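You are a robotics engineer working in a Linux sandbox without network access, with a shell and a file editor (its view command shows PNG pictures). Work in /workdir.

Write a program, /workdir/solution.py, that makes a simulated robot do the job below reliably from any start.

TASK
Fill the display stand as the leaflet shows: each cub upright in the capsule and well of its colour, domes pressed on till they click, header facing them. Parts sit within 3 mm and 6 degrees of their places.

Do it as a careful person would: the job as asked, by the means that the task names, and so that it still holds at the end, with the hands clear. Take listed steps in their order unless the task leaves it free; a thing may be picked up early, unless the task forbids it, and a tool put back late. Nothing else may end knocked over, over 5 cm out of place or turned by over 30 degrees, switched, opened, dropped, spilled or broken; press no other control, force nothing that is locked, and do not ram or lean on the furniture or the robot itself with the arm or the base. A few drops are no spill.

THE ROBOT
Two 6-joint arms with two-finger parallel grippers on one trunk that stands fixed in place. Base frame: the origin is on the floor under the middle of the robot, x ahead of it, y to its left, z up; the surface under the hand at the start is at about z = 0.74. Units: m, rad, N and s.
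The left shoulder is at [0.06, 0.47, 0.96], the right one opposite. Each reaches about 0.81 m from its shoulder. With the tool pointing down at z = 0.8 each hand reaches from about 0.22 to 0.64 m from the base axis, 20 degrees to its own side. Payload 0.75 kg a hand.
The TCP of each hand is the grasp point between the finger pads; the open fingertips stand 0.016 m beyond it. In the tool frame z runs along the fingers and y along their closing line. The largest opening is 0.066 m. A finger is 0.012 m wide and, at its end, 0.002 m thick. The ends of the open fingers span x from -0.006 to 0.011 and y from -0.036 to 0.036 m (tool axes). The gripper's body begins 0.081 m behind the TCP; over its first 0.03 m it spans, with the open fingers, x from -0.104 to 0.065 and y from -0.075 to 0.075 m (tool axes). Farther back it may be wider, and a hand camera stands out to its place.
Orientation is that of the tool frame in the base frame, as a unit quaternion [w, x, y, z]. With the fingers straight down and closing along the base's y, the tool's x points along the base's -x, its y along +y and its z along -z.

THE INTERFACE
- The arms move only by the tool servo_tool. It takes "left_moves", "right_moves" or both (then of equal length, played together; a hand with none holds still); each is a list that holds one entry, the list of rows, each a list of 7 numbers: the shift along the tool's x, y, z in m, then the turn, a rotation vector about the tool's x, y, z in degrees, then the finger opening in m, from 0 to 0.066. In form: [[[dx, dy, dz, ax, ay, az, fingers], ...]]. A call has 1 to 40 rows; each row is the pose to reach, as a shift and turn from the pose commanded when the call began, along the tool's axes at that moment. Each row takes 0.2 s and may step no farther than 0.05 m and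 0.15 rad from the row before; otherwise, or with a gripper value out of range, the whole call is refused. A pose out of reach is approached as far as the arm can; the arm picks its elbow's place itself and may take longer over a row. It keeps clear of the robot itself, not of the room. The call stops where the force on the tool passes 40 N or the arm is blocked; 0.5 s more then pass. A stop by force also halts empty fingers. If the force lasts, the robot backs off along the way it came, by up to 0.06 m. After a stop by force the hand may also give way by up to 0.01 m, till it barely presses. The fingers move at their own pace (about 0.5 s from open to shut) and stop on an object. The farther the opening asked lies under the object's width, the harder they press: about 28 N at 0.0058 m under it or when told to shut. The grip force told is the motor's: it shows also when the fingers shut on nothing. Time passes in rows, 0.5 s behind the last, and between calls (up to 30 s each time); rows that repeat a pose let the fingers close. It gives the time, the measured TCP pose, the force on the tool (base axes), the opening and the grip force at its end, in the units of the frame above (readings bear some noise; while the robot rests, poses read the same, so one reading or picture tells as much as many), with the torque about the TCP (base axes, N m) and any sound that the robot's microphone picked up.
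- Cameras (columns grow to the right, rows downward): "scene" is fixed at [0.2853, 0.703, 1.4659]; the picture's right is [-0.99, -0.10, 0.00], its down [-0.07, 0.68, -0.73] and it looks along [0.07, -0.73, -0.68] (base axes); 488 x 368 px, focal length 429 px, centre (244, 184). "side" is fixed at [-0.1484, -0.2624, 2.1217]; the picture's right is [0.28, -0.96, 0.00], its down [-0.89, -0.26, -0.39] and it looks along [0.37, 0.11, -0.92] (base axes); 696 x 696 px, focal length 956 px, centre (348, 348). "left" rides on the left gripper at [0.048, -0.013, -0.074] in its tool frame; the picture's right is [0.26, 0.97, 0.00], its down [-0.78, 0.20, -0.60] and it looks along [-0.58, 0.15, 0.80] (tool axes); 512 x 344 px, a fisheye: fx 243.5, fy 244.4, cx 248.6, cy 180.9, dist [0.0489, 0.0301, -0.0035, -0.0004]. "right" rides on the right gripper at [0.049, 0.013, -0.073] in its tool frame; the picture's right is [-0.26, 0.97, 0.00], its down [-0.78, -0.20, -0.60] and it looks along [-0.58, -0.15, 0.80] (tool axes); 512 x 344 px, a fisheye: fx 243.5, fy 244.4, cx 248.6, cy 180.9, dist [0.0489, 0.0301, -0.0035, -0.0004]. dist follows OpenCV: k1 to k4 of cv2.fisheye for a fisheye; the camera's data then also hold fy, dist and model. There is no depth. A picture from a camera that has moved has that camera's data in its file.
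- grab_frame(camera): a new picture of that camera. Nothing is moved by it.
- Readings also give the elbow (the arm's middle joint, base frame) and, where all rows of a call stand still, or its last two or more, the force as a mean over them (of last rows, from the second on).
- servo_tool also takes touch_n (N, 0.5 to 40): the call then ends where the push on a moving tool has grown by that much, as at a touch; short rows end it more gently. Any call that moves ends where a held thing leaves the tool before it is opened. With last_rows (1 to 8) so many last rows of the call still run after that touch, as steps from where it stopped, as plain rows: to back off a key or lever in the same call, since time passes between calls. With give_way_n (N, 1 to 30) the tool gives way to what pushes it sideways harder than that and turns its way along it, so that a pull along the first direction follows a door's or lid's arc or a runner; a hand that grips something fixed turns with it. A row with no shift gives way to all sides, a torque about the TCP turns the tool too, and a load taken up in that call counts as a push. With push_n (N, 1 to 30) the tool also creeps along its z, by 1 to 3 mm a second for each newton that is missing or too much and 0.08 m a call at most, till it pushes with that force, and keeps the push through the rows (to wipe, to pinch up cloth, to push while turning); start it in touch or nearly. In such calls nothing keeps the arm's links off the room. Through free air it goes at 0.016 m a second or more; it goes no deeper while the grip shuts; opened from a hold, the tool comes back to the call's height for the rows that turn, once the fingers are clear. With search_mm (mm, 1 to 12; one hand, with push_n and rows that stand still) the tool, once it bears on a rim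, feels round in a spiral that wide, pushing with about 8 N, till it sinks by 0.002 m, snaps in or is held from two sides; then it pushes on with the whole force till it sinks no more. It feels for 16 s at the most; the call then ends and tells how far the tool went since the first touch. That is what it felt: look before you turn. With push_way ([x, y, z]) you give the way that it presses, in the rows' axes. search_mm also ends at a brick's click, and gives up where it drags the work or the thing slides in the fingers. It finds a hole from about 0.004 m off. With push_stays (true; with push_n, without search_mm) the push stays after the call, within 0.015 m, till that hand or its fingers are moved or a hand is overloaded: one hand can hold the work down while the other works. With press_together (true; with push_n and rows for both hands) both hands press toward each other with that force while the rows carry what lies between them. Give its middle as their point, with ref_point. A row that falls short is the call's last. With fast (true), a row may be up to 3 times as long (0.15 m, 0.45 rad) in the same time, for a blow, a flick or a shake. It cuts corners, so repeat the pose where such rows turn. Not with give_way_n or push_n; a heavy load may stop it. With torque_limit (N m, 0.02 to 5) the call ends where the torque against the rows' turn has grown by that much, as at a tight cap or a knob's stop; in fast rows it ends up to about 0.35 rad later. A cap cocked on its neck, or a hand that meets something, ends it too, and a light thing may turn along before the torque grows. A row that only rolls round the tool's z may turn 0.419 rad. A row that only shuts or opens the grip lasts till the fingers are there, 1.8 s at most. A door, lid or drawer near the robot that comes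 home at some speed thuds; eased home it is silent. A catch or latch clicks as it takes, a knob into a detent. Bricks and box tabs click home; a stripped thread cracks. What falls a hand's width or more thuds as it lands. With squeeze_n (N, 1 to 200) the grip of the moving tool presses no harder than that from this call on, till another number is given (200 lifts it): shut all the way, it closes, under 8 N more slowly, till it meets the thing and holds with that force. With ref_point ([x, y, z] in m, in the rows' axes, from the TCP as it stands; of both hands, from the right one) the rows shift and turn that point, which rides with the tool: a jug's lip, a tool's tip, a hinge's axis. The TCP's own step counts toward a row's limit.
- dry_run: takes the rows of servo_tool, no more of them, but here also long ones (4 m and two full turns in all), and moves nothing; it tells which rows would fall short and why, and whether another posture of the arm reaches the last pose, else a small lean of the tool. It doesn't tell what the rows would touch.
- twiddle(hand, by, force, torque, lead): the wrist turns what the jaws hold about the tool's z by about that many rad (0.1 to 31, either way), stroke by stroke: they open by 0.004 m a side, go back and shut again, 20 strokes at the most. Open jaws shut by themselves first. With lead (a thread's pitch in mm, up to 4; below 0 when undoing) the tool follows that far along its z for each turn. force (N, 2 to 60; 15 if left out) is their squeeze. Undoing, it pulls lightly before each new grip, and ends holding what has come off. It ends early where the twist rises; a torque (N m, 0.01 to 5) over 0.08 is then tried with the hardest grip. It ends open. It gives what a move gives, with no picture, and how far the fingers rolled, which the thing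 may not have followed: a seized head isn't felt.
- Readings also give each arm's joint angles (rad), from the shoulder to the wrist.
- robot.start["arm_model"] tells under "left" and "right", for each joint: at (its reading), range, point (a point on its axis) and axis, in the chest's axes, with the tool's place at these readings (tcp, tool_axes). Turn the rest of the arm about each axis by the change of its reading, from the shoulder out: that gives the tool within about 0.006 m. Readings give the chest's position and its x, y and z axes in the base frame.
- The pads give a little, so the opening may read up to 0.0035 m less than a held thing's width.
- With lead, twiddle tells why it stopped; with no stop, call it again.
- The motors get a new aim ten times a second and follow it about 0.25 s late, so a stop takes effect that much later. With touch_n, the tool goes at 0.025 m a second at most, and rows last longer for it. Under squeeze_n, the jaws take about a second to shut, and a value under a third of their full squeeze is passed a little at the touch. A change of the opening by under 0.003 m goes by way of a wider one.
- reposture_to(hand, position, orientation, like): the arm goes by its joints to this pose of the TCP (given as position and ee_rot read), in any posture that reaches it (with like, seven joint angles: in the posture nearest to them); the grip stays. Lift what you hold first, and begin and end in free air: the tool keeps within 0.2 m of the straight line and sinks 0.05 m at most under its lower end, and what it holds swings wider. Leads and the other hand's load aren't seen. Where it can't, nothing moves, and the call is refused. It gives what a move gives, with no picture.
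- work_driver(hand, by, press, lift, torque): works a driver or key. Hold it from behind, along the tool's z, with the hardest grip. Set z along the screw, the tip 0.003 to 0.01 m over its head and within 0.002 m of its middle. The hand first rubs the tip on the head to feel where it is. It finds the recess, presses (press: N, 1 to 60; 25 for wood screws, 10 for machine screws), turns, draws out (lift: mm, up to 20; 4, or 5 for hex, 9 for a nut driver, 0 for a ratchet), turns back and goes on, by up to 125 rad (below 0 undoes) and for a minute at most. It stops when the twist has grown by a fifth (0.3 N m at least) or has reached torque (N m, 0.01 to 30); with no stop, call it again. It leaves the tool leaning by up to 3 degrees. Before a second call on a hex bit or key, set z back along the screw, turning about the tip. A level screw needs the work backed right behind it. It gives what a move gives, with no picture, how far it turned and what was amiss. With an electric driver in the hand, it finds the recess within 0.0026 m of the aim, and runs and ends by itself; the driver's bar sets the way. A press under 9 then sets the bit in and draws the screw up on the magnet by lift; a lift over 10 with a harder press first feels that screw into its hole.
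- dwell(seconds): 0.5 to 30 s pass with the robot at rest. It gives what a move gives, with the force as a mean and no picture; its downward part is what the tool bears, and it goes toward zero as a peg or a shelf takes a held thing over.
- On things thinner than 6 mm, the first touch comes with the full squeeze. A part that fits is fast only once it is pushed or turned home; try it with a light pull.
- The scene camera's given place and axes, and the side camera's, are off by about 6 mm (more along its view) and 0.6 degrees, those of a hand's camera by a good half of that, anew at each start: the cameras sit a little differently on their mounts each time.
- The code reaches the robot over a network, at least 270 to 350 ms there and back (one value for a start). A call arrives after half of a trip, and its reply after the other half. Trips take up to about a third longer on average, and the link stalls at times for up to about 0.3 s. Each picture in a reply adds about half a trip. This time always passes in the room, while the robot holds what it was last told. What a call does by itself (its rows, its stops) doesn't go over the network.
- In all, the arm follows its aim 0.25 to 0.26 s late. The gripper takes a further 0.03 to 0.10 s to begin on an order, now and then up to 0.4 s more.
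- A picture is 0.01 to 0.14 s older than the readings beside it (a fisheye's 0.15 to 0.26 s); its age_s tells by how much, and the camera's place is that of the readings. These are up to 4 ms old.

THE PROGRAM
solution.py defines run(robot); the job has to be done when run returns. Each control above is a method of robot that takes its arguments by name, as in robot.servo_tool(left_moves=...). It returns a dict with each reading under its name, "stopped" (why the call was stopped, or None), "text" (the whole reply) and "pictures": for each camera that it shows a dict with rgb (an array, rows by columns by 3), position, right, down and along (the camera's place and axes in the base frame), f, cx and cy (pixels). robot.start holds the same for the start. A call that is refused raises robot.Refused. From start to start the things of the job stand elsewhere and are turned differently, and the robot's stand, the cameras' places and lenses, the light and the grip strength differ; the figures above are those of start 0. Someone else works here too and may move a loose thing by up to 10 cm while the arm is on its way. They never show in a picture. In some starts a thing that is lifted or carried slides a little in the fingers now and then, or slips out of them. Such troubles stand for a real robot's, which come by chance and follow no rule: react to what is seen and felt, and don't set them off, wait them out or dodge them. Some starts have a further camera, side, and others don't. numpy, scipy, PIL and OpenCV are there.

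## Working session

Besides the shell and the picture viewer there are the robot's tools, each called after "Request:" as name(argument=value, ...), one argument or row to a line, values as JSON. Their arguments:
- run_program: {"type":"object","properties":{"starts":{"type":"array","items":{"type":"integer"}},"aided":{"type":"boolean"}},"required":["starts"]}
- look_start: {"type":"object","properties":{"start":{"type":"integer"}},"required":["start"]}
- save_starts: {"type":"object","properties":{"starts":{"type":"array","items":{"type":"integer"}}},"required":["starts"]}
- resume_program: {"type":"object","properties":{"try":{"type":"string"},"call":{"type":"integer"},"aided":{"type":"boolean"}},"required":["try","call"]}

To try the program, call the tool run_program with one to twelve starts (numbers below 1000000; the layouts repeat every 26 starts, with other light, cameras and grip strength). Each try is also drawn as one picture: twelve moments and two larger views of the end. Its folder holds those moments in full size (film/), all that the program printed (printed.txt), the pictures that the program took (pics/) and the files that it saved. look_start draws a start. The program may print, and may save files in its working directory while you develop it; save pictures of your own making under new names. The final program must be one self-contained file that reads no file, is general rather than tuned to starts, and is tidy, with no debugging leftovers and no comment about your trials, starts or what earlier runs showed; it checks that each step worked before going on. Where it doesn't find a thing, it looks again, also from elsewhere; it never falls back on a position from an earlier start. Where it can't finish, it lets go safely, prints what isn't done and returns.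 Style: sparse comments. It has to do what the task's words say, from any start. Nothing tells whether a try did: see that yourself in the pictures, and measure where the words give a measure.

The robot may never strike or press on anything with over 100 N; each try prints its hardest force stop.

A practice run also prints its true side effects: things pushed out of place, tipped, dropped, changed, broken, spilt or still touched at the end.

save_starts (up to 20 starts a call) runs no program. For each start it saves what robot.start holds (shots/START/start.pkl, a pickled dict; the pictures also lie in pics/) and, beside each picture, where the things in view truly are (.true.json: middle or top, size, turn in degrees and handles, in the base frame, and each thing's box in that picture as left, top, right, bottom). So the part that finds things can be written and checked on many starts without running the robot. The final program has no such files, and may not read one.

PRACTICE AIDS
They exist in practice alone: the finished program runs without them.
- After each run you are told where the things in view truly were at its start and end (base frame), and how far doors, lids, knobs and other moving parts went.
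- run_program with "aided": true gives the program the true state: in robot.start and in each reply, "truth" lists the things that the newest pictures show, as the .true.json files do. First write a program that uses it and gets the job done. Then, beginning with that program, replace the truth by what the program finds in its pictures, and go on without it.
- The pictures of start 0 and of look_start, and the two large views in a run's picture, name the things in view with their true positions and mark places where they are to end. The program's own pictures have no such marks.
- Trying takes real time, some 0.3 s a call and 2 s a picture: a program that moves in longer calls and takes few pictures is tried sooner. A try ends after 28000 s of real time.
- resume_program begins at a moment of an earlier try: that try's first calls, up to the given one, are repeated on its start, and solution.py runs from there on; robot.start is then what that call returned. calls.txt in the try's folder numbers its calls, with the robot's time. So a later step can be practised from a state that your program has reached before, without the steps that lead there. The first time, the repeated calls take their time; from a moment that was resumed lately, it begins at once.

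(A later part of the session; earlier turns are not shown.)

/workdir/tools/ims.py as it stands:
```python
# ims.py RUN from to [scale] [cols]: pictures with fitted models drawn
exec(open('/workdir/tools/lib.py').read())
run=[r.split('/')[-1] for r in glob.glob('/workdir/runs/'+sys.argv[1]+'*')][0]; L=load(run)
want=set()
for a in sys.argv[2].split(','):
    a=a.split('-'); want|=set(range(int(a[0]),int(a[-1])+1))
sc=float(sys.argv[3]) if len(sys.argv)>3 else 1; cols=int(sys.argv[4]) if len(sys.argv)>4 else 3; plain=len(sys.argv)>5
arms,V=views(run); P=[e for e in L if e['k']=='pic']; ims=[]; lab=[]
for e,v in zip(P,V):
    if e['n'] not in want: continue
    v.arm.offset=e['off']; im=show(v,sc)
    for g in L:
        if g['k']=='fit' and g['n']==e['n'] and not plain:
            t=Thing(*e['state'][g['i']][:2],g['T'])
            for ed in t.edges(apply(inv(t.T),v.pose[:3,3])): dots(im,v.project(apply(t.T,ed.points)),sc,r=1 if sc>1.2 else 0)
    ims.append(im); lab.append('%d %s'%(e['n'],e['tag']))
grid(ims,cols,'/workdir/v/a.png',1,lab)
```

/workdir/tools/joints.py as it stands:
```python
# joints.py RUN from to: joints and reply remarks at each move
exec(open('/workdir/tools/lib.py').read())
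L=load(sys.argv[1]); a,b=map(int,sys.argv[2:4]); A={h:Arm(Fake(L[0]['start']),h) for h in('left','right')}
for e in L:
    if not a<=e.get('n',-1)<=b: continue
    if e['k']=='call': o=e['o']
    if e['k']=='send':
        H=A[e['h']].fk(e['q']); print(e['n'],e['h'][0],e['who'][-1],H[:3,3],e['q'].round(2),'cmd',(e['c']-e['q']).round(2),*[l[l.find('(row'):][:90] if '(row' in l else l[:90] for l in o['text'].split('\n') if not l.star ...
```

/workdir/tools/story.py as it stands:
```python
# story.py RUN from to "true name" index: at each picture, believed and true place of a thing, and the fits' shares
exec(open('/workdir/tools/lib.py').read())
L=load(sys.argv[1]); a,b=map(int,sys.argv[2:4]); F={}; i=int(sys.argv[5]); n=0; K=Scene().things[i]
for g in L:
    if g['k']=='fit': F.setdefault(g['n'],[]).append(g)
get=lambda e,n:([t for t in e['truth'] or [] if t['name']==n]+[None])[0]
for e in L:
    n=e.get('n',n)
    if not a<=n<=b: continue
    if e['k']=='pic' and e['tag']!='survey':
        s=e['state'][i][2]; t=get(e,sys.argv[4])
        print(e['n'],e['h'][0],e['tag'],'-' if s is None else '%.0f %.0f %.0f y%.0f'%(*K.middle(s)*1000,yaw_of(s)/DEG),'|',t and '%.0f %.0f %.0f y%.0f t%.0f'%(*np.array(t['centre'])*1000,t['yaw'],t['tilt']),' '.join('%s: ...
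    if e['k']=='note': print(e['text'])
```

```bash
cd /workdir && export OMP_NUM_THREADS=1; python tools/joints.py 036_start17 226 238 | cut -c1-200; python tools/joints.py 036_start17 264 270 | cut -c1-260; python tools/joints.py 036_start17 399 800 | grep -i "stop\|row\|leant" | cut -c1-260;  python tools/story.py 036_start17 228 240 "header card" 11; python tools/ims.py 036_start17 230,233 1 2
```

```text
226 l follow [0.255 0.496 1.024] [ 0.19 -0.52  2.18 -0.05  1.51  0.21] cmd [-0.02 -0.   -0.02  0.02  0.01 -0.02]
228 r follow [ 0.372 -0.044  0.921] [ 0.9   0.52  1.3   0.11  1.14 -0.42] cmd [ 0.01  0.   -0.01  0.01 -0.   -0.  ]
229 l follow [ 0.217 -0.009  1.025] [-1.44  0.32  1.34  0.51  1.26 -1.19] cmd [ 0.    0.01 -0.01 -0.01  0.    0.01]
231 l follow [0.394 0.04  0.97 ] [-0.7   0.47  1.35 -0.68  1.1  -1.74] cmd [-0.    0.02 -0.01  0.01 -0.01 -0.01]
232 l steer [0.413 0.023 0.951] [-0.71  0.54  1.31 -0.7   1.01 -1.74] cmd [-0.05  0.04  0.    0.02  0.   -0.02]
234 l steer [0.416 0.016 0.933] [-0.72  0.54  1.39 -0.75  0.88 -1.7 ] cmd [-0.1   0.05  0.03  0.02  0.01 -0.01]
235 l grip [0.415 0.016 0.932] [-0.72  0.54  1.39 -0.75  0.88 -1.72] cmd [-0.1   0.05  0.03  0.02  0.01  0.  ]
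236 l grip [0.415 0.016 0.931] [-0.72  0.54  1.39 -0.75  0.88 -1.72] cmd [-0.09  0.05  0.03  0.02  0.01  0.  ]
237 l steer [0.385 0.037 0.949] [-0.73  0.46  1.43 -0.69  1.01 -1.74] cmd [-0.02 -0.01  0.01  0.01  0.   -0.  ]
238 l follow [0.259 0.496 1.029] [ 0.18 -0.51  2.16 -0.05  1.51  0.2 ] cmd [-0.02 -0.   -0.    0.02  0.   -0.02]
264 r follow [ 0.307 -0.048  0.926] [ 1.01  0.41  1.45  0.08  1.14 -0.3 ] cmd [ 0.01  0.   -0.01  0.01  0.01  0.  ]
265 l follow [ 0.158 -0.009  1.023] [-1.57  0.31  1.37  0.54  1.32 -1.32] cmd [ 0.    0.01 -0.02 -0.02  0.    0.01]
267 l follow [0.355 0.026 0.983] [-0.83  0.4   1.37 -0.47  1.08  1.12] cmd [-0.06  0.01  0.01 -0.02 -0.01  0.  ]
268 l grip [0.355 0.026 0.983] [-0.83  0.4   1.37 -0.47  1.08  1.12] cmd [-0. -0. -0. -0. -0.  0.]
269 l nudge [0.352 0.031 0.986] [-0.83  0.4   1.35 -0.45  1.13  1.09] cmd [ 0.   -0.01 -0.03 -0.    0.   -0.  ]
270 l follow [ 0.289 -0.016  1.039] [-0.97  0.33  1.32 -0.5   1.11  1.11] cmd [ 0.  0. -0.  0.  0. -0.] (row 28: the arm would meet the other arm; short by 0.014 m and 0.0 rad) the right wrist leant on something, up to 13 N
399 l follow [0.404 0.109 1.029] [-0.61  0.32  1.35 -0.53  1.29  1.22] cmd [-0.01 -0.01 -0.04 -0.02  0.01  0.01] stops so far: 3, the hardest at 40 N
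401 l follow [ 0.237 -0.017  0.95 ] [-1.5   0.48  1.48  0.89  1.17 -1.61] cmd [-0.02 -0.03 -0.01  0.02 -0.   -0.  ] stops so far: 3, the hardest at 40 N
402 l steer [ 0.264 -0.028  0.944] [-1.45  0.51  1.46  0.92  1.09 -1.61] cmd [-0.01 -0.03 -0.02  0.02 -0.01 -0.01] stops so far: 3, the hardest at 40 N
404 l steer [ 0.273 -0.036  0.94 ] [-1.43  0.54  1.43  0.94  1.07 -1.62] cmd [-0.   -0.02 -0.01  0.01 -0.01 -0.  ] stops so far: 3, the hardest at 40 N
405 l grip [ 0.275 -0.036  0.939] [-1.43  0.54  1.43  0.95  1.07 -1.62] cmd [-0.   -0.02 -0.01  0.   -0.01  0.  ] stops so far: 3, the hardest at 40 N
406 r grip [ 0.334 -0.054  0.946] [ 0.97  0.46  1.31  0.04  1.28 -1.9 ] cmd [ 0.    0.02  0.02 -0.01  0.01  0.01] stops so far: 3, the hardest at 40 N
407 r steer [ 0.333 -0.064  0.981] [ 0.98  0.45  1.19  0.01  1.47 -1.88] cmd [ 0. -0. -0.  0.  0.  0.] stops so far: 4, the hardest at 40 N stopped in row 11 (right hand): the force on the tool passed its limit at 40 N (the readin
408 r follow [ 0.341 -0.098  1.053] [ 0.94  0.45  0.96 -0.05  1.8  -1.89] cmd [-0.  0. -0.  0.  0. -0.] stops so far: 5, the hardest at 40 N stopped in row 9 (right hand): the force on the tool passed its limit at 40 N (the reading
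409 r grip [ 0.341 -0.097  1.053] [ 0.95  0.45  0.96 -0.05  1.79 -1.89] cmd [-0. -0. -0. -0.  0. -0.] stops so far: 5, the hardest at 40 N
410 r nudge [ 0.342 -0.101  1.063] [ 0.94  0.47  0.89 -0.06  1.87 -1.89] cmd [ 0.   -0.01 -0.03  0.01  0.01 -0.  ] stops so far: 5, the hardest at 40 N
412 r follow [ 0.267 -0.49   1.03 ] [-0.16 -0.51  2.16  0.07  1.48 -0.17] cmd [ 0.01  0.   -0.01 -0.02  0.    0.01] stops so far: 5, the hardest at 40 N
413 l follow [0.253 0.409 1.027] [-0.91 -0.24  2.19  0.64  1.8  -2.25] cmd [-0.01 -0.01  0.01  0.    0.01 -0.01] stops so far: 5, the hardest at 40 N
414 r follow [0.328 0.096 0.816] [ 1.15  1.    0.79 -0.07  1.11  0.5 ] cmd [-0.   -0.01  0.01 -0.   -0.01  0.  ] stops so far: 5, the hardest at 40 N
416 r steer [0.329 0.093 0.788] [ 1.15  1.    0.88 -0.1   0.99  0.54] cmd [-0.   -0.01  0.02 -0.01 -0.01  0.  ] stops so far: 5, the hardest at 40 N
418 r steer [0.329 0.093 0.777] [ 1.15  1.02  0.88 -0.1   0.97  0.54] cmd [-0.   -0.01  0.02 -0.01 -0.01  0.01] stops so far: 5, the hardest at 40 N
419 r unload [0.33  0.093 0.777] [ 1.15  1.02  0.88 -0.1   0.98  0.54] cmd [-0.01 -0.03  0.01 -0.   -0.01 -0.  ] stops so far: 5, the hardest at 40 N
420 r steer [0.33  0.095 0.778] [ 1.15  1.02  0.88 -0.1   0.96  0.54] cmd [-0.   -0.03  0.02 -0.   -0.01  0.  ] stops so far: 5, the hardest at 40 N
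421 r unload [0.331 0.093 0.778] [ 1.15  1.02  0.88 -0.1   0.97  0.54] cmd [-0.01 -0.03  0.01 -0.   -0.01 -0.  ] stops so far: 5, the hardest at 40 N
422 r grip [0.332 0.095 0.78 ] [ 1.15  1.02  0.88 -0.11  0.97  0.54] cmd [-0.01 -0.03  0.01 -0.   -0.01 -0.  ] stops so far: 5, the hardest at 40 N
423 r steer [0.332 0.095 0.794] [ 1.15  1.02  0.83 -0.1   1.03  0.53] cmd [-0.01 -0.03 -0.   -0.   -0.   -0.  ] stops so far: 5, the hardest at 40 N
424 r steer [0.333 0.097 0.833] [ 1.15  0.95  0.82 -0.1   1.08  0.52] cmd [-0.   -0.03  0.01  0.   -0.01 -0.01] stops so far: 5, the hardest at 40 N
426 r follow [ 0.519 -0.132  0.828] [ 0.53  0.84  1.06  0.32  1.15 -1.32] cmd [-0.01 -0.03 -0.01 -0.    0.01 -0.  ] stops so far: 5, the hardest at 40 N
429 r glide [ 0.527 -0.136  0.822] [ 0.52  0.85  1.08  0.34  1.11 -1.35] cmd [ 0.    0.   -0.   -0.01  0.    0.  ] stops so far: 5, the hardest at 40 N
431 r glide [ 0.528 -0.136  0.811] [ 0.52  0.87  1.08  0.34  1.09 -1.36] cmd [ 0.    0.   -0.   -0.01  0.01 -0.  ] stops so far: 5, the hardest at 40 N
433 r glide [ 0.526 -0.136  0.811] [ 0.52  0.87  1.08  0.33  1.1  -1.36] cmd [-0.    0.01 -0.01 -0.    0.01 -0.  ] stops so far: 5, the hardest at 40 N
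434 r glide [ 0.527 -0.136  0.81 ] [ 0.52  0.87  1.07  0.33  1.11 -1.37] cmd [ 0.    0.   -0.01 -0.01  0.01  0.  ] stops so far: 5, the hardest at 40 N
436 r glide [ 0.525 -0.135  0.81 ] [ 0.53  0.83  1.15  0.33  1.01 -1.39] cmd [-0.    0.   -0.   -0.01  0.    0.  ] stops so far: 5, the hardest at 40 N
437 r glide [ 0.526 -0.136  0.81 ] [ 0.53  0.83  1.15  0.33  1.01 -1.39] cmd [ 0.    0.   -0.01 -0.01  0.01  0.  ] stops so far: 5, the hardest at 40 N
439 r nudge [ 0.526 -0.136  0.801] [ 0.53  0.85  1.15  0.33  0.99 -1.4 ] cmd [ 0.    0.01 -0.01 -0.01  0.01  0.  ] stops so far: 5, the hardest at 40 N
440 r unload [ 0.527 -0.136  0.801] [ 0.53  0.84  1.15  0.34  0.99 -1.4 ] cmd [-0.   -0.01 -0.02 -0.01  0.01  0.  ] stops so far: 5, the hardest at 40 N
442 r steer [ 0.527 -0.134  0.813] [ 0.53  0.84  1.12  0.33  1.04 -1.38] cmd [-0.   -0.02 -0.02 -0.01  0.    0.01] stops so far: 5, the hardest at 40 N
443 r glide [ 0.526 -0.135  0.81 ] [ 0.54  0.84  1.13  0.3   1.03 -1.36] cmd [-0.    0.   -0.01 -0.01  0.01 -0.01] stops so far: 5, the hardest at 40 N
444 r glide [ 0.526 -0.137  0.81 ] [ 0.53  0.84  1.13  0.3   1.03 -1.38] cmd [ 0.    0.   -0.01 -0.01  0.01 -0.  ] stops so far: 5, the hardest at 40 N
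446 r glide [ 0.526 -0.135  0.809] [ 0.53  0.84  1.12  0.31  1.04 -1.38] cmd [-0. -0. -0. -0.  0. -0.] stops so far: 5, the hardest at 40 N
448 r nudge [ 0.526 -0.135  0.801] [ 0.53  0.86  1.13  0.32  1.02 -1.39] cmd [-0.    0.   -0.   -0.01  0.   -0.  ] stops so far: 5, the hardest at 40 N
449 r unload [ 0.526 -0.135  0.801] [ 0.53  0.86  1.13  0.32  1.02 -1.39] cmd [-0.01 -0.02 -0.01 -0.01  0.    0.  ] stops so far: 5, the hardest at 40 N
451 r steer [ 0.526 -0.134  0.81 ] [ 0.53  0.85  1.1   0.31  1.07 -1.37] cmd [-0.01 -0.03 -0.02 -0.01  0.01  0.01] stops so far: 5, the hardest at 40 N
452 r glide [ 0.526 -0.137  0.81 ] [ 0.53  0.84  1.13  0.3   1.04 -1.39] cmd [ 0.    0.   -0.   -0.01  0.    0.  ] stops so far: 5, the hardest at 40 N
453 r glide [ 0.524 -0.136  0.81 ] [ 0.53  0.83  1.14  0.3   1.03 -1.38] cmd [ 0.    0.01 -0.01 -0.01  0.01 -0.  ] stops so far: 5, the hardest at 40 N
454 r glide [ 0.526 -0.136  0.812] [ 0.53  0.84  1.13  0.3   1.04 -1.39] cmd [ 0.    0.   -0.   -0.01  0.   -0.  ] stops so far: 5, the hardest at 40 N
456 r nudge [ 0.526 -0.135  0.801] [ 0.53  0.85  1.13  0.31  1.01 -1.4 ] cmd [-0.    0.01 -0.   -0.01  0.   -0.  ] stops so far: 5, the hardest at 40 N
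457 r unload [ 0.526 -0.135  0.801] [ 0.53  0.85  1.13  0.31  1.01 -1.4 ] cmd [-0.   -0.01 -0.01 -0.01  0.01  0.  ] stops so far: 5, the hardest at 40 N
459 r grip [ 0.526 -0.135  0.801] [ 0.53  0.85  1.13  0.31  1.01 -1.4 ] cmd [-0.   -0.01 -0.01 -0.01  0.01  0.  ] stops so far: 5, the hardest at 40 N
460 r grip [ 0.526 -0.135  0.801] [ 0.53  0.85  1.14  0.31  1.01 -1.4 ] cmd [-0.   -0.01 -0.01 -0.01  0.01  0.  ] stops so far: 5, the hardest at 40 N
461 r steer [ 0.524 -0.135  0.809] [ 0.53  0.85  1.11  0.3   1.06 -1.39] cmd [-0.01 -0.02 -0.02 -0.01  0.01  0.01] stops so far: 5, the hardest at 40 N
462 r grip [ 0.525 -0.135  0.81 ] [ 0.53  0.85  1.11  0.3   1.06 -1.39] cmd [-0.01 -0.02 -0.02 -0.01  0.01  0.01] stops so far: 5, the hardest at 40 N
463 r steer [ 0.526 -0.134  0.826] [ 0.53  0.82  1.11  0.3   1.07 -1.37] cmd [-0.   -0.03 -0.01 -0.01  0.01  0.01] stops so far: 5, the hardest at 40 N
464 r steer [ 0.524 -0.135  0.847] [ 0.53  0.79  1.08  0.29  1.14 -1.36] cmd [-0.   -0.02 -0.03 -0.01  0.01  0.01] stops so far: 5, the hardest at 40 N
466 l steer [0.253 0.41  1.04 ] [-0.91 -0.25  2.15  0.64  1.84 -2.22] cmd [-0.01 -0.01 -0.01  0.01  0.01 -0.  ] stops so far: 5, the hardest at 40 N
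467 l steer [0.253 0.409 1.048] [-0.92 -0.27  2.13  0.65  1.86 -2.2 ] cmd [-0.02 -0.   -0.01  0.01  0.01 -0.01] stops so far: 5, the hardest at 40 N
468 r follow [ 0.267 -0.489  1.027] [-0.16 -0.51  2.16  0.07  1.47 -0.17] cmd [ 0.01  0.   -0.02 -0.02  0.01  0.02] stops so far: 5, the hardest at 40 N
469 l follow [0.3   0.489 1.027] [ 0.11 -0.37  2.06 -0.04  1.48 -0.5 ] cmd [-0.01 -0.02  0.    0.01  0.   -0.01] stops so far: 5, the hardest at 40 N
471 l follow [0.42  0.516 1.044] [ 0.13 -0.02  1.65 -0.01  1.47 -0.39] cmd [-0.01 -0.01 -0.01  0.02 -0.   -0.01] stops so far: 5, the hardest at 40 N
473 l follow [0.548 0.403 1.065] [-0.02  0.32  1.17 -0.29  1.45  0.85] cmd [-0.02 -0.01 -0.    0.   -0.01  0.  ] stops so far: 5, the hardest at 40 N
475 l follow [0.46  0.264 1.032] [-0.39  0.27  1.32 -0.19  1.5   1.06] cmd [-0.01 -0.02  0.01  0.01 -0.01  0.  ] stops so far: 5, the hardest at 40 N
477 l follow [0.436 0.163 1.056] [-0.75  0.27  1.26  0.17  1.38 -0.61] cmd [-0.01 -0.02 -0.01  0.01  0.   -0.01] stops so far: 5, the hardest at 40 N
479 l follow [0.38  0.126 1.038] [-0.81  0.42  1.06 -0.03  1.69  1.56] cmd [-0.01 -0.01  0.    0.   -0.01  0.  ] stops so far: 5, the hardest at 40 N
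481 l follow [0.304 0.109 0.993] [-0.96  0.3   1.39 -0.04  1.48 -0.71] cmd [-0.01 -0.02  0.    0.01 -0.01 -0.01] stops so far: 5, the hardest at 40 N
483 l follow [0.301 0.203 0.995] [-0.79 -0.17  2.01 -0.11  0.98  0.25] cmd [-0.   -0.02  0.    0.   -0.01  0.  ] stops so far: 5, the hardest at 40 N
485 l follow [0.302 0.2   1.018] [-0.82  0.04  1.67 -0.04  1.46 -1.32] cmd [-0.02  0.   -0.01  0.01 -0.01 -0.01] stops so far: 5, the hardest at 40 N
487 l follow [0.252 0.41  1.026] [-0.91 -0.24  2.19  0.63  1.8  -2.26] cmd [-0.01 -0.01  0.01  0.01  0.01 -0.01] stops so far: 5, the hardest at 40 N
488 r follow [ 0.259 -0.482  1.027] [-0.13 -0.54  2.18  0.07  1.49  0.5 ] cmd [ 0.02  0.   -0.02 -0.02  0.01  0.03] stops so far: 5, the hardest at 40 N
490 r follow [ 0.427 -0.51   1.043] [-0.13 -0.02  1.66  0.04  1.42  0.43] cmd [ 0.02  0.01 -0.03 -0.02  0.01  0.01] stops so far: 5, the hardest at 40 N
492 r follow [ 0.552 -0.389  1.066] [ 0.04  0.31  1.19  0.32  1.39 -0.82] cmd [ 0.01  0.01 -0.04 -0.01  0.01 -0.  ] stops so far: 5, the hardest at 40 N
494 r follow [ 0.461 -0.248  1.033] [ 0.41  0.27  1.33  0.21  1.45 -1.03] cmd [ 0.01 -0.01 -0.02 -0.01  0.01 -0.  ] stops so far: 5, the hardest at 40 N
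496 r follow [ 0.432 -0.147  1.056] [ 0.77  0.27  1.26 -0.15  1.33  0.65] cmd [ 0.01 -0.01 -0.03 -0.01  0.01  0.01] stops so far: 5, the hardest at 40 N
498 r follow [ 0.374 -0.11   1.037] [ 0.83  0.41  1.08  0.06  1.63 -1.52] cmd [ 0.    0.01 -0.03 -0.    0.01 -0.01] stops so far: 5, the hardest at 40 N
500 r follow [ 0.229 -0.092  0.994] [1.12 0.19 1.55 0.05 1.39 0.89] cmd [ 0.   -0.01 -0.   -0.    0.01  0.  ] stops so far: 5, the hardest at 40 N
502 r follow [ 0.29  -0.187  1.   ] [ 0.84 -0.19  2.03  0.12  0.94 -0.19] cmd [-0.01 -0.01 -0.   -0.    0.01 -0.01] stops so far: 5, the hardest at 40 N
504 r follow [ 0.298 -0.184  1.018] [0.85 0.03 1.67 0.06 1.41 1.35] cmd [ 0.    0.01 -0.03 -0.01  0.01  0.01] stops so far: 5, the hardest at 40 N
506 r follow [ 0.268 -0.49   1.027] [-0.16 -0.51  2.16  0.07  1.47 -0.16] cmd [ 0.01  0.   -0.02 -0.02  0.01  0.01] stops so far: 5, the hardest at 40 N
509 l follow [0.424 0.018 0.935] [-0.68  0.52  1.51 -1.07  0.78  1.57] cmd [-0.   -0.    0.01 -0.01 -0.01  0.01] stops so far: 5, the hardest at 40 N
510 r follow [ 0.302 -0.086  0.989] [ 1.21  0.19  1.65 -0.53  1.13  1.42] cmd [-0.    0.   -0.02 -0.    0.01 -0.01] stops so far: 5, the hardest at 40 N
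512 r follow [ 0.416 -0.132  0.975] [0.66 0.39 1.35 0.26 1.29 2.14] cmd [-0.01  0.01 -0.03 -0.01  0.01  0.01] stops so far: 5, the hardest at 40 N
513 r steer [ 0.423 -0.125  0.94 ] [0.67 0.44 1.38 0.25 1.19 2.14] cmd [ 0.    0.01 -0.01 -0.02  0.01  0.01] stops so far: 5, the hardest at 40 N
515 r steer [ 0.422 -0.12   0.919] [0.68 0.46 1.41 0.25 1.13 2.15] cmd [ 0.    0.   -0.01 -0.01  0.01  0.  ] stops so far: 5, the hardest at 40 N
516 r grip [ 0.422 -0.12   0.919] [0.68 0.46 1.41 0.25 1.13 2.15] cmd [ 0.    0.   -0.01 -0.01  0.01  0.  ] stops so far: 5, the hardest at 40 N
517 l grip [0.426 0.02  0.932] [-0.67  0.52  1.52 -1.08  0.77  1.58] cmd [-0. -0.  0. -0. -0.  0.] stops so far: 5, the hardest at 40 N
518 l steer [0.425 0.067 0.97 ] [-0.59  0.39  1.6  -1.03  0.87  1.56] cmd [-0.   -0.02  0.    0.01 -0.   -0.  ] stops so far: 5, the hardest at 40 N
519 l follow [0.26  0.497 1.028] [ 0.18 -0.5   2.15 -0.05  1.51  0.21] cmd [-0.02 -0.01  0.    0.02  0.   -0.03] stops so far: 5, the hardest at 40 N
520 r follow [ 0.283 -0.526  1.02 ] [-0.45 -0.42  2.14  0.24  1.45  1.35] cmd [ 0.   -0.01 -0.01 -0.02  0.01  0.01] stops so far: 5, the hardest at 40 N
521 l follow [0.479 0.288 0.817] [-0.33  0.81  1.18 -0.18  1.54 -0.28] cmd [-0.01 -0.   -0.01  0.01 -0.   -0.01] stops so far: 5, the hardest at 40 N
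523 l steer [0.483 0.284 0.79 ] [-0.35  0.86  1.18 -0.16  1.48 -0.26] cmd [-0.01 -0.   -0.    0.01 -0.01 -0.  ] stops so far: 5, the hardest at 40 N
525 l steer [0.483 0.283 0.777] [-0.35  0.89  1.18 -0.15  1.46 -0.26] cmd [-0.01 -0.    0.    0.01 -0.01 -0.  ] stops so far: 5, the hardest at 40 N
526 l grip [0.483 0.282 0.776] [-0.35  0.89  1.18 -0.16  1.45 -0.25] cmd [-0.01 -0.01  0.    0.01 -0.01 -0.01] stops so far: 5, the hardest at 40 N
527 l steer [0.485 0.28  0.79 ] [-0.35  0.89  1.13 -0.16  1.52 -0.26] cmd [-0.01 -0.02 -0.01  0.01 -0.   -0.01] stops so far: 5, the hardest at 40 N
528 l steer [0.483 0.281 0.824] [-0.35  0.81  1.15 -0.16  1.55 -0.26] cmd [-0.   -0.04  0.02  0.01 -0.01 -0.01] stops so far: 5, the hardest at 40 N
< truncated lines 104-172 >
...6 -0.4   0.84 -2.28] cmd [ 0.   -0.    0.01 -0.   -0.01  0.01] stops so far: 5, the hardest at 40 N
627 l glide [0.5   0.001 0.805] [-0.73  0.96  0.96 -0.41  0.84 -2.26] cmd [-0.   -0.01  0.01  0.   -0.02  0.  ] stops so far: 5, the hardest at 40 N
629 l nudge [0.499 0.001 0.797] [-0.73  0.97  0.97 -0.42  0.81 -2.25] cmd [-0.    0.01  0.    0.01 -0.01 -0.  ] stops so far: 5, the hardest at 40 N
630 l unload [0.499 0.001 0.797] [-0.73  0.97  0.98 -0.43  0.81 -2.24] cmd [-0.01 -0.02  0.01  0.01 -0.01 -0.01] stops so far: 5, the hardest at 40 N
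632 l grip [0.5   0.    0.797] [-0.73  0.97  0.98 -0.43  0.81 -2.24] cmd [-0.01 -0.02  0.01  0.01 -0.01 -0.01] stops so far: 5, the hardest at 40 N
633 l grip [0.5   0.    0.797] [-0.73  0.97  0.98 -0.43  0.8  -2.24] cmd [-0.01 -0.02  0.    0.01 -0.01 -0.01] stops so far: 5, the hardest at 40 N
634 l steer [0.499 0.001 0.804] [-0.73  0.97  0.95 -0.41  0.85 -2.27] cmd [-0.01 -0.03 -0.01  0.01 -0.   -0.01] stops so far: 5, the hardest at 40 N
635 l grip [0.5   0.001 0.806] [-0.73  0.97  0.95 -0.4   0.85 -2.27] cmd [-0.01 -0.03 -0.01  0.   -0.   -0.01] stops so far: 5, the hardest at 40 N
636 l steer [0.499 0.001 0.818] [-0.73  0.94  0.95 -0.4   0.87 -2.28] cmd [-0.01 -0.04 -0.    0.01 -0.01 -0.01] stops so far: 5, the hardest at 40 N
637 l steer [0.5   0.001 0.843] [-0.73  0.9   0.95 -0.39  0.9  -2.3 ] cmd [-0.01 -0.03  0.    0.01 -0.01 -0.01] stops so far: 5, the hardest at 40 N
639 r steer [ 0.281 -0.526  1.095] [-0.46 -0.43  1.9   0.24  1.69  1.4 ] cmd [ 0.03  0.   -0.04 -0.02  0.    0.03] stops so far: 5, the hardest at 40 N
640 r steer [ 0.282 -0.529  1.101] [-0.47 -0.42  1.87  0.24  1.72  1.41] cmd [ 0.02  0.01 -0.04 -0.02  0.    0.03] stops so far: 5, the hardest at 40 N
641 l follow [0.259 0.496 1.029] [ 0.17 -0.51  2.16 -0.04  1.52  0.2 ] cmd [-0.01 -0.01  0.    0.01  0.   -0.01] stops so far: 5, the hardest at 40 N
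642 r follow [ 0.417 -0.106  0.918] [0.72 0.49 1.37 0.2  1.15 2.24] cmd [ 0.    0.01 -0.04 -0.01  0.02  0.01] stops so far: 5, the hardest at 40 N
643 l follow [ 0.297 -0.036  0.965] [-1.34  0.56  1.2   0.66  1.2  -1.35] cmd [-0.01 -0.   -0.01  0.01 -0.   -0.01] stops so far: 5, the hardest at 40 N
645 l follow [0.418 0.048 0.963] [-0.67  0.43  1.46 -0.74  0.91  1.27] cmd [-0.    0.   -0.01  0.01 -0.   -0.01] stops so far: 5, the hardest at 40 N
646 l steer [0.421 0.018 0.935] [-0.72  0.53  1.4  -0.75  0.84  1.26] cmd [-0.01  0.   -0.01  0.   -0.01 -0.  ] stops so far: 5, the hardest at 40 N
648 l steer [0.421 0.008 0.918] [-0.73  0.57  1.38 -0.76  0.82  1.26] cmd [-0.02  0.   -0.02  0.   -0.01 -0.01] stops so far: 5, the hardest at 40 N
649 l grip [0.421 0.007 0.918] [-0.74  0.58  1.37 -0.76  0.82  1.26] cmd [-0.01 -0.   -0.01  0.   -0.01 -0.01] stops so far: 5, the hardest at 40 N
650 r grip [ 0.418 -0.105  0.919] [0.72 0.49 1.36 0.2  1.15 2.24] cmd [-0.    0.01 -0.03 -0.01  0.01  0.01] stops so far: 5, the hardest at 40 N
651 r steer [ 0.419 -0.115  0.981] [0.7  0.44 1.23 0.2  1.37 2.26] cmd [-0.01 -0.01 -0.03 -0.01  0.01  0.01] stops so far: 5, the hardest at 40 N
652 r follow [ 0.269 -0.491  1.028] [-0.16 -0.5   2.16  0.07  1.47 -0.17] cmd [ 0.01 -0.01 -0.01 -0.02  0.01  0.02] stops so far: 5, the hardest at 40 N
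653 l follow [0.262 0.577 1.024] [ 0.96 -0.18  2.08 -0.56  1.74  2.33] cmd [-0.   -0.02  0.    0.   -0.   -0.  ] stops so far: 5, the hardest at 40 N
654 r follow [ 0.45  -0.43   0.799] [ 0.18  0.49  1.82 -0.19  0.97 -0.88] cmd [-0.   -0.   -0.02 -0.02  0.01  0.  ] stops so far: 5, the hardest at 40 N
656 r steer [ 0.457 -0.43   0.778] [ 0.19  0.55  1.81 -0.23  0.92 -0.84] cmd [-0.   -0.   -0.02 -0.02  0.01  0.01] stops so far: 5, the hardest at 40 N
658 r steer [ 0.457 -0.429  0.765] [ 0.19  0.58  1.81 -0.24  0.88 -0.83] cmd [-0.    0.   -0.02 -0.02  0.01  0.01] stops so far: 5, the hardest at 40 N
659 r unload [ 0.456 -0.429  0.765] [ 0.19  0.58  1.81 -0.24  0.89 -0.83] cmd [-0.01 -0.01 -0.01 -0.02  0.01  0.  ] stops so far: 5, the hardest at 40 N
660 r steer [ 0.457 -0.429  0.763] [ 0.19  0.58  1.81 -0.24  0.87 -0.84] cmd [-0.01 -0.02 -0.   -0.02  0.01  0.01] stops so far: 5, the hardest at 40 N
661 r grip [ 0.456 -0.429  0.763] [ 0.19  0.58  1.81 -0.24  0.87 -0.83] cmd [-0.01 -0.02 -0.   -0.02  0.01  0.01] stops so far: 5, the hardest at 40 N
662 r steer [ 0.454 -0.43   0.778] [ 0.19  0.54  1.82 -0.23  0.91 -0.85] cmd [-0.01 -0.02 -0.   -0.02  0.01  0.01] stops so far: 5, the hardest at 40 N
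663 r steer [ 0.455 -0.431  0.808] [ 0.19  0.47  1.82 -0.22  0.96 -0.86] cmd [-0.   -0.02 -0.01 -0.02  0.01  0.  ] stops so far: 5, the hardest at 40 N
666 r follow [ 0.519 -0.145  0.836] [0.55 0.71 1.27 0.22 0.94 2.54] cmd [ 0.    0.01 -0.02 -0.01  0.01  0.01] stops so far: 5, the hardest at 40 N
669 r glide [ 0.523 -0.145  0.823] [0.55 0.73 1.29 0.22 0.87 2.54] cmd [-0.    0.   -0.01 -0.01  0.01 -0.01] stops so far: 5, the hardest at 40 N
671 r glide [ 0.523 -0.148  0.81 ] [0.54 0.75 1.31 0.24 0.85 2.51] cmd [ 0.    0.   -0.01 -0.01  0.01 -0.  ] stops so far: 5, the hardest at 40 N
672 r glide [ 0.524 -0.147  0.811] [0.55 0.75 1.3  0.23 0.85 2.51] cmd [ 0.    0.   -0.01 -0.01  0.    0.  ] stops so far: 5, the hardest at 40 N
674 r nudge [ 0.525 -0.146  0.797] [0.55 0.77 1.3  0.24 0.82 2.5 ] cmd [ 0.    0.01 -0.   -0.01 -0.   -0.  ] heard: snap stops so far: 5, the hardest at 40 N
675 r unload [ 0.525 -0.146  0.797] [0.55 0.77 1.3  0.24 0.81 2.5 ] cmd [-0.   -0.01 -0.01 -0.01  0.01  0.01] stops so far: 5, the hardest at 40 N
677 r unload [ 0.525 -0.146  0.797] [0.55 0.77 1.3  0.24 0.81 2.5 ] cmd [-0.   -0.01 -0.01 -0.01  0.01  0.  ] stops so far: 5, the hardest at 40 N
679 r grip [ 0.526 -0.145  0.798] [0.55 0.77 1.3  0.24 0.81 2.5 ] cmd [-0.   -0.01 -0.01 -0.01  0.01  0.  ] stops so far: 5, the hardest at 40 N
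680 r steer [ 0.525 -0.146  0.811] [0.55 0.76 1.28 0.23 0.87 2.51] cmd [-0.   -0.02 -0.03 -0.02  0.01  0.01] stops so far: 5, the hardest at 40 N
681 r steer [ 0.526 -0.145  0.842] [0.55 0.7  1.27 0.22 0.91 2.52] cmd [-0.   -0.03 -0.02 -0.01  0.01  0.01] stops so far: 5, the hardest at 40 N
683 l steer [0.261 0.578 1.037] [ 0.97 -0.19  2.04 -0.56  1.79  2.31] cmd [-0.01 -0.02 -0.01 -0.   -0.01 -0.01] stops so far: 5, the hardest at 40 N
684 l steer [0.262 0.577 1.044] [ 0.96 -0.2   2.03 -0.57  1.8   2.3 ] cmd [-0.02 -0.02 -0.01 -0.   -0.01 -0.01] stops so far: 5, the hardest at 40 N
685 r follow [ 0.614 -0.253  0.804] [0.29 0.8  1.26 0.38 0.75 2.36] cmd [-0.01 -0.   -0.01 -0.02  0.01  0.01] stops so far: 5, the hardest at 40 N
687 r steer [ 0.613 -0.259  0.773] [0.28 0.86 1.26 0.39 0.7  2.34] cmd [-0.01 -0.   -0.01 -0.02  0.    0.01] stops so far: 5, the hardest at 40 N
689 r steer [ 0.616 -0.258  0.762] [0.28 0.89 1.24 0.39 0.7  2.34] cmd [-0.01 -0.   -0.02 -0.03  0.01  0.01] stops so far: 5, the hardest at 40 N
690 r steer [ 0.616 -0.259  0.762] [0.28 0.89 1.24 0.39 0.7  2.33] cmd [-0.01 -0.01 -0.02 -0.03  0.01  0.01] stops so far: 5, the hardest at 40 N
691 r grip [ 0.616 -0.26   0.762] [0.28 0.89 1.23 0.38 0.7  2.33] cmd [-0.01 -0.01 -0.02 -0.02  0.01  0.01] stops so far: 5, the hardest at 40 N
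692 r steer [ 0.616 -0.26   0.777] [0.28 0.88 1.2  0.36 0.78 2.37] cmd [-0.01 -0.03 -0.02 -0.03  0.01  0.02] stops so far: 5, the hardest at 40 N
693 r steer [ 0.618 -0.26   0.808] [0.28 0.81 1.22 0.35 0.79 2.38] cmd [-0.01 -0.03 -0.   -0.02  0.    0.01] stops so far: 5, the hardest at 40 N
695 r follow [ 0.513 -0.08   0.84 ] [0.59 0.84 1.05 0.43 1.05 1.98] cmd [ 0.    0.01 -0.02 -0.01  0.01  0.01] stops so far: 5, the hardest at 40 N
698 r glide [ 0.516 -0.083  0.819] [0.58 0.89 1.04 0.43 1.04 1.98] cmd [ 0.   -0.    0.   -0.01  0.   -0.  ] stops so far: 5, the hardest at 40 N
700 r glide [ 0.514 -0.084  0.811] [0.59 0.88 1.07 0.43 1.   1.95] cmd [ 0.    0.01 -0.01 -0.01  0.    0.  ] stops so far: 5, the hardest at 40 N
701 r glide [ 0.515 -0.084  0.809] [0.58 0.89 1.06 0.44 1.   1.96] cmd [ 0.    0.   -0.01 -0.01  0.01 -0.  ] stops so far: 5, the hardest at 40 N
702 r glide [ 0.515 -0.082  0.81 ] [0.59 0.89 1.05 0.44 1.   1.96] cmd [ 0.    0.   -0.   -0.01  0.   -0.  ] stops so far: 5, the hardest at 40 N
704 r glide [ 0.516 -0.083  0.811] [0.58 0.89 1.05 0.44 1.01 1.95] cmd [ 0.    0.   -0.01 -0.01  0.01  0.  ] stops so far: 5, the hardest at 40 N
706 r nudge [ 0.516 -0.082  0.795] [0.58 0.92 1.06 0.45 0.98 1.93] cmd [ 0.    0.   -0.   -0.01  0.    0.  ] heard: snap stops so far: 5, the hardest at 40 N
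708 r unload [ 0.516 -0.083  0.795] [0.58 0.92 1.06 0.45 0.97 1.93] cmd [-0.   -0.01 -0.01 -0.01  0.01  0.01] stops so far: 5, the hardest at 40 N
710 r steer [ 0.515 -0.082  0.798] [0.6  0.87 1.14 0.43 0.88 2.08] cmd [ 0.   -0.03 -0.01 -0.01  0.01  0.01] stops so far: 5, the hardest at 40 N
711 r steer [ 0.514 -0.083  0.795] [0.6  0.87 1.15 0.43 0.87 2.08] cmd [-0.   -0.02 -0.01 -0.01  0.01  0.  ] stops so far: 5, the hardest at 40 N
713 r grip [ 0.513 -0.083  0.795] [0.6  0.87 1.15 0.43 0.87 2.08] cmd [-0.   -0.02 -0.01 -0.01  0.    0.  ] stops so far: 5, the hardest at 40 N
714 r steer [ 0.513 -0.082  0.809] [0.6  0.86 1.12 0.42 0.92 2.1 ] cmd [-0.   -0.03 -0.02 -0.01  0.    0.01] stops so far: 5, the hardest at 40 N
715 r steer [ 0.512 -0.083  0.84 ] [0.6  0.81 1.11 0.4  0.98 2.14] cmd [-0.   -0.03 -0.02 -0.01  0.    0.01] stops so far: 5, the hardest at 40 N
717 l steer [0.263 0.576 1.058] [ 0.96 -0.21  1.98 -0.58  1.85  2.27] cmd [-0.01 -0.02 -0.01 -0.   -0.01 -0.01] stops so far: 5, the hardest at 40 N
718 l steer [0.262 0.576 1.063] [ 0.96 -0.21  1.98 -0.58  1.86  2.26] cmd [-0.01 -0.02 -0.01 -0.   -0.   -0.02] stops so far: 5, the hardest at 40 N
719 r follow [ 0.398 -0.54   0.792] [-0.42  0.45  2.    0.47  0.96  0.69] cmd [-0.01 -0.03 -0.   -0.03  0.01  0.02] stops so far: 5, the hardest at 40 N
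721 r steer [ 0.394 -0.549  0.768] [-0.43  0.51  2.    0.46  0.9   0.66] cmd [-0.01 -0.01 -0.02 -0.03 -0.    0.02] stops so far: 5, the hardest at 40 N
723 r steer [ 0.395 -0.551  0.756] [-0.44  0.54  1.99  0.46  0.87  0.64] cmd [-0.01 -0.   -0.02 -0.03  0.    0.03] stops so far: 5, the hardest at 40 N
724 r unload [ 0.395 -0.551  0.756] [-0.44  0.55  1.99  0.46  0.88  0.64] cmd [-0.   -0.02 -0.01 -0.03 -0.    0.03] stops so far: 5, the hardest at 40 N
725 r steer [ 0.396 -0.551  0.755] [-0.44  0.55  1.99  0.47  0.87  0.64] cmd [ 0.   -0.01 -0.01 -0.03 -0.01  0.03] stops so far: 5, the hardest at 40 N
726 r grip [ 0.398 -0.551  0.756] [-0.43  0.54  1.99  0.47  0.86  0.64] cmd [-0.   -0.01 -0.01 -0.03  0.    0.03] stops so far: 5, the hardest at 40 N
727 r steer [ 0.398 -0.551  0.768] [-0.44  0.52  1.97  0.45  0.92  0.68] cmd [-0.   -0.03 -0.02 -0.03  0.01  0.03] stops so far: 5, the hardest at 40 N
728 r steer [ 0.399 -0.553  0.802] [-0.44  0.43  1.97  0.42  0.99  0.72] cmd [-0.01 -0.03 -0.02 -0.02  0.01  0.02] stops so far: 5, the hardest at 40 N
730 r follow [ 0.496 -0.016  0.834] [0.71 0.93 0.91 0.37 1.01 2.29] cmd [ 0.    0.   -0.02 -0.01  0.    0.01] stops so far: 5, the hardest at 40 N
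733 r glide [ 0.5   -0.014  0.82 ] [0.71 0.96 0.9  0.36 0.98 2.3 ] cmd [ 0.  0.  0. -0. -0. -0.] stops so far: 5, the hardest at 40 N
735 r glide [ 0.498 -0.014  0.804] [0.71 0.98 0.92 0.37 0.95 2.28] cmd [ 0.    0.    0.   -0.   -0.   -0.01] stops so far: 5, the hardest at 40 N
737 r glide [ 0.499 -0.015  0.806] [0.71 0.97 0.92 0.37 0.95 2.27] cmd [ 0.    0.01 -0.01 -0.01  0.   -0.  ] stops so far: 5, the hardest at 40 N
738 r glide [ 0.499 -0.013  0.805] [0.71 0.98 0.9  0.37 0.96 2.28] cmd [ 0.   -0.    0.   -0.01 -0.   -0.01] stops so far: 5, the hardest at 40 N
739 r glide [ 0.5   -0.014  0.807] [0.71 0.97 0.91 0.37 0.95 2.28] cmd [ 0.    0.01 -0.01 -0.    0.   -0.01] stops so far: 5, the hardest at 40 N
741 r nudge [ 0.5   -0.012  0.793] [0.71 1.   0.92 0.38 0.91 2.26] cmd [ 0.    0.01 -0.01 -0.01  0.   -0.01] heard: snap stops so far: 5, the hardest at 40 N
742 r unload [ 0.501 -0.012  0.793] [0.71 0.99 0.92 0.39 0.91 2.26] cmd [-0.   -0.01 -0.02 -0.01  0.01  0.  ] stops so far: 5, the hardest at 40 N
744 r unload [ 0.501 -0.012  0.793] [0.71 0.99 0.92 0.39 0.91 2.26] cmd [-0.   -0.01 -0.01 -0.01  0.   -0.  ] stops so far: 5, the hardest at 40 N
746 r grip [ 0.5   -0.012  0.794] [0.71 0.99 0.92 0.39 0.91 2.26] cmd [-0.   -0.01 -0.01 -0.01  0.   -0.  ] stops so far: 5, the hardest at 40 N
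747 r steer [ 0.5   -0.011  0.806] [0.71 0.99 0.88 0.38 0.97 2.28] cmd [-0.01 -0.02 -0.03 -0.01  0.01  0.01] stops so far: 5, the hardest at 40 N
748 r steer [ 0.503 -0.01   0.842] [0.71 0.94 0.85 0.36 1.02 2.31] cmd [-0.   -0.03 -0.01 -0.01  0.    0.  ] stops so far: 5, the hardest at 40 N
750 l steer [0.263 0.577 1.077] [ 0.96 -0.22  1.93 -0.59  1.9   2.23] cmd [-0.01 -0.02 -0.01 -0.   -0.   -0.01] stops so far: 5, the hardest at 40 N
751 l steer [0.263 0.575 1.082] [ 0.96 -0.22  1.92 -0.6   1.92  2.22] cmd [-0.01 -0.02 -0.01  0.   -0.   -0.01] stops so far: 5, the hardest at 40 N
752 r follow [ 0.268 -0.489  1.028] [-0.16 -0.51  2.16  0.07  1.47 -0.16] cmd [ 0.   -0.   -0.02 -0.02  0.01  0.01] stops so far: 5, the hardest at 40 N
753 l follow [ 0.453 -0.     0.917] [-0.75  0.63  1.27 -0.6   0.76  0.96] cmd [-0.01  0.   -0.02  0.   -0.01 -0.  ] stops so far: 5, the hardest at 40 N
754 r follow [ 0.352 -0.141  0.94 ] [ 0.97  0.09  1.98 -0.48  0.65  0.98] cmd [ 0.    0.   -0.01 -0.    0.   -0.01] stops so far: 5, the hardest at 40 N
758 l glide [ 0.456 -0.001  0.893] [-0.73  0.63  1.41 -0.92  0.59  1.29] cmd [-0.    0.    0.    0.   -0.01  0.  ] stops so far: 5, the hardest at 40 N
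761 l glide [ 0.454 -0.003  0.88 ] [-0.73  0.66  1.41 -0.92  0.58  1.3 ] cmd [-0.    0.    0.    0.   -0.01  0.  ] stops so far: 5, the hardest at 40 N
764 l nudge [ 0.455 -0.002  0.865] [-0.73  0.68  1.42 -0.96  0.56  1.35] cmd [-0.   -0.    0.   -0.   -0.01  0.  ] stops so far: 5, the hardest at 40 N
767 l grip [ 0.454 -0.002  0.865] [-0.73  0.68  1.42 -0.97  0.56  1.35] cmd [-0.   -0.    0.    0.   -0.01  0.  ] stops so far: 5, the hardest at 40 N
770 l grip [ 0.453 -0.002  0.865] [-0.73  0.68  1.42 -0.96  0.57  1.35] cmd [-0.   -0.    0.   -0.   -0.02  0.  ] stops so far: 5, the hardest at 40 N
771 l steer [ 0.457 -0.003  0.875] [-0.73  0.68  1.37 -0.85  0.61  1.22] cmd [-0.   -0.03 -0.01  0.   -0.   -0.01] stops so far: 5, the hardest at 40 N
772 l steer [ 0.453 -0.002  0.914] [-0.73  0.6   1.38 -0.84  0.64  1.19] cmd [-0.01 -0.03  0.01 -0.   -0.01  0.  ] stops so far: 5, the hardest at 40 N
775 r follow [ 0.267 -0.49   1.028] [-0.17 -0.51  2.16  0.07  1.47 -0.17] cmd [ 0.01  0.   -0.02 -0.02  0.01  0.02] stops so far: 5, the hardest at 40 N
776 l follow [0.26  0.496 1.029] [ 0.18 -0.51  2.16 -0.05  1.51  0.2 ] cmd [-0.01 -0.01  0.    0.01  0.   -0.01] stops so far: 5, the hardest at 40 N
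230 l face_card 364 -85 884 y74 | 368 -76 875 y75 t3 car:0.73 car:0.78
233 l hand_over 366 -78 876 y75 | 376 -94 862 y73 t1 
the left hand missed the card
```

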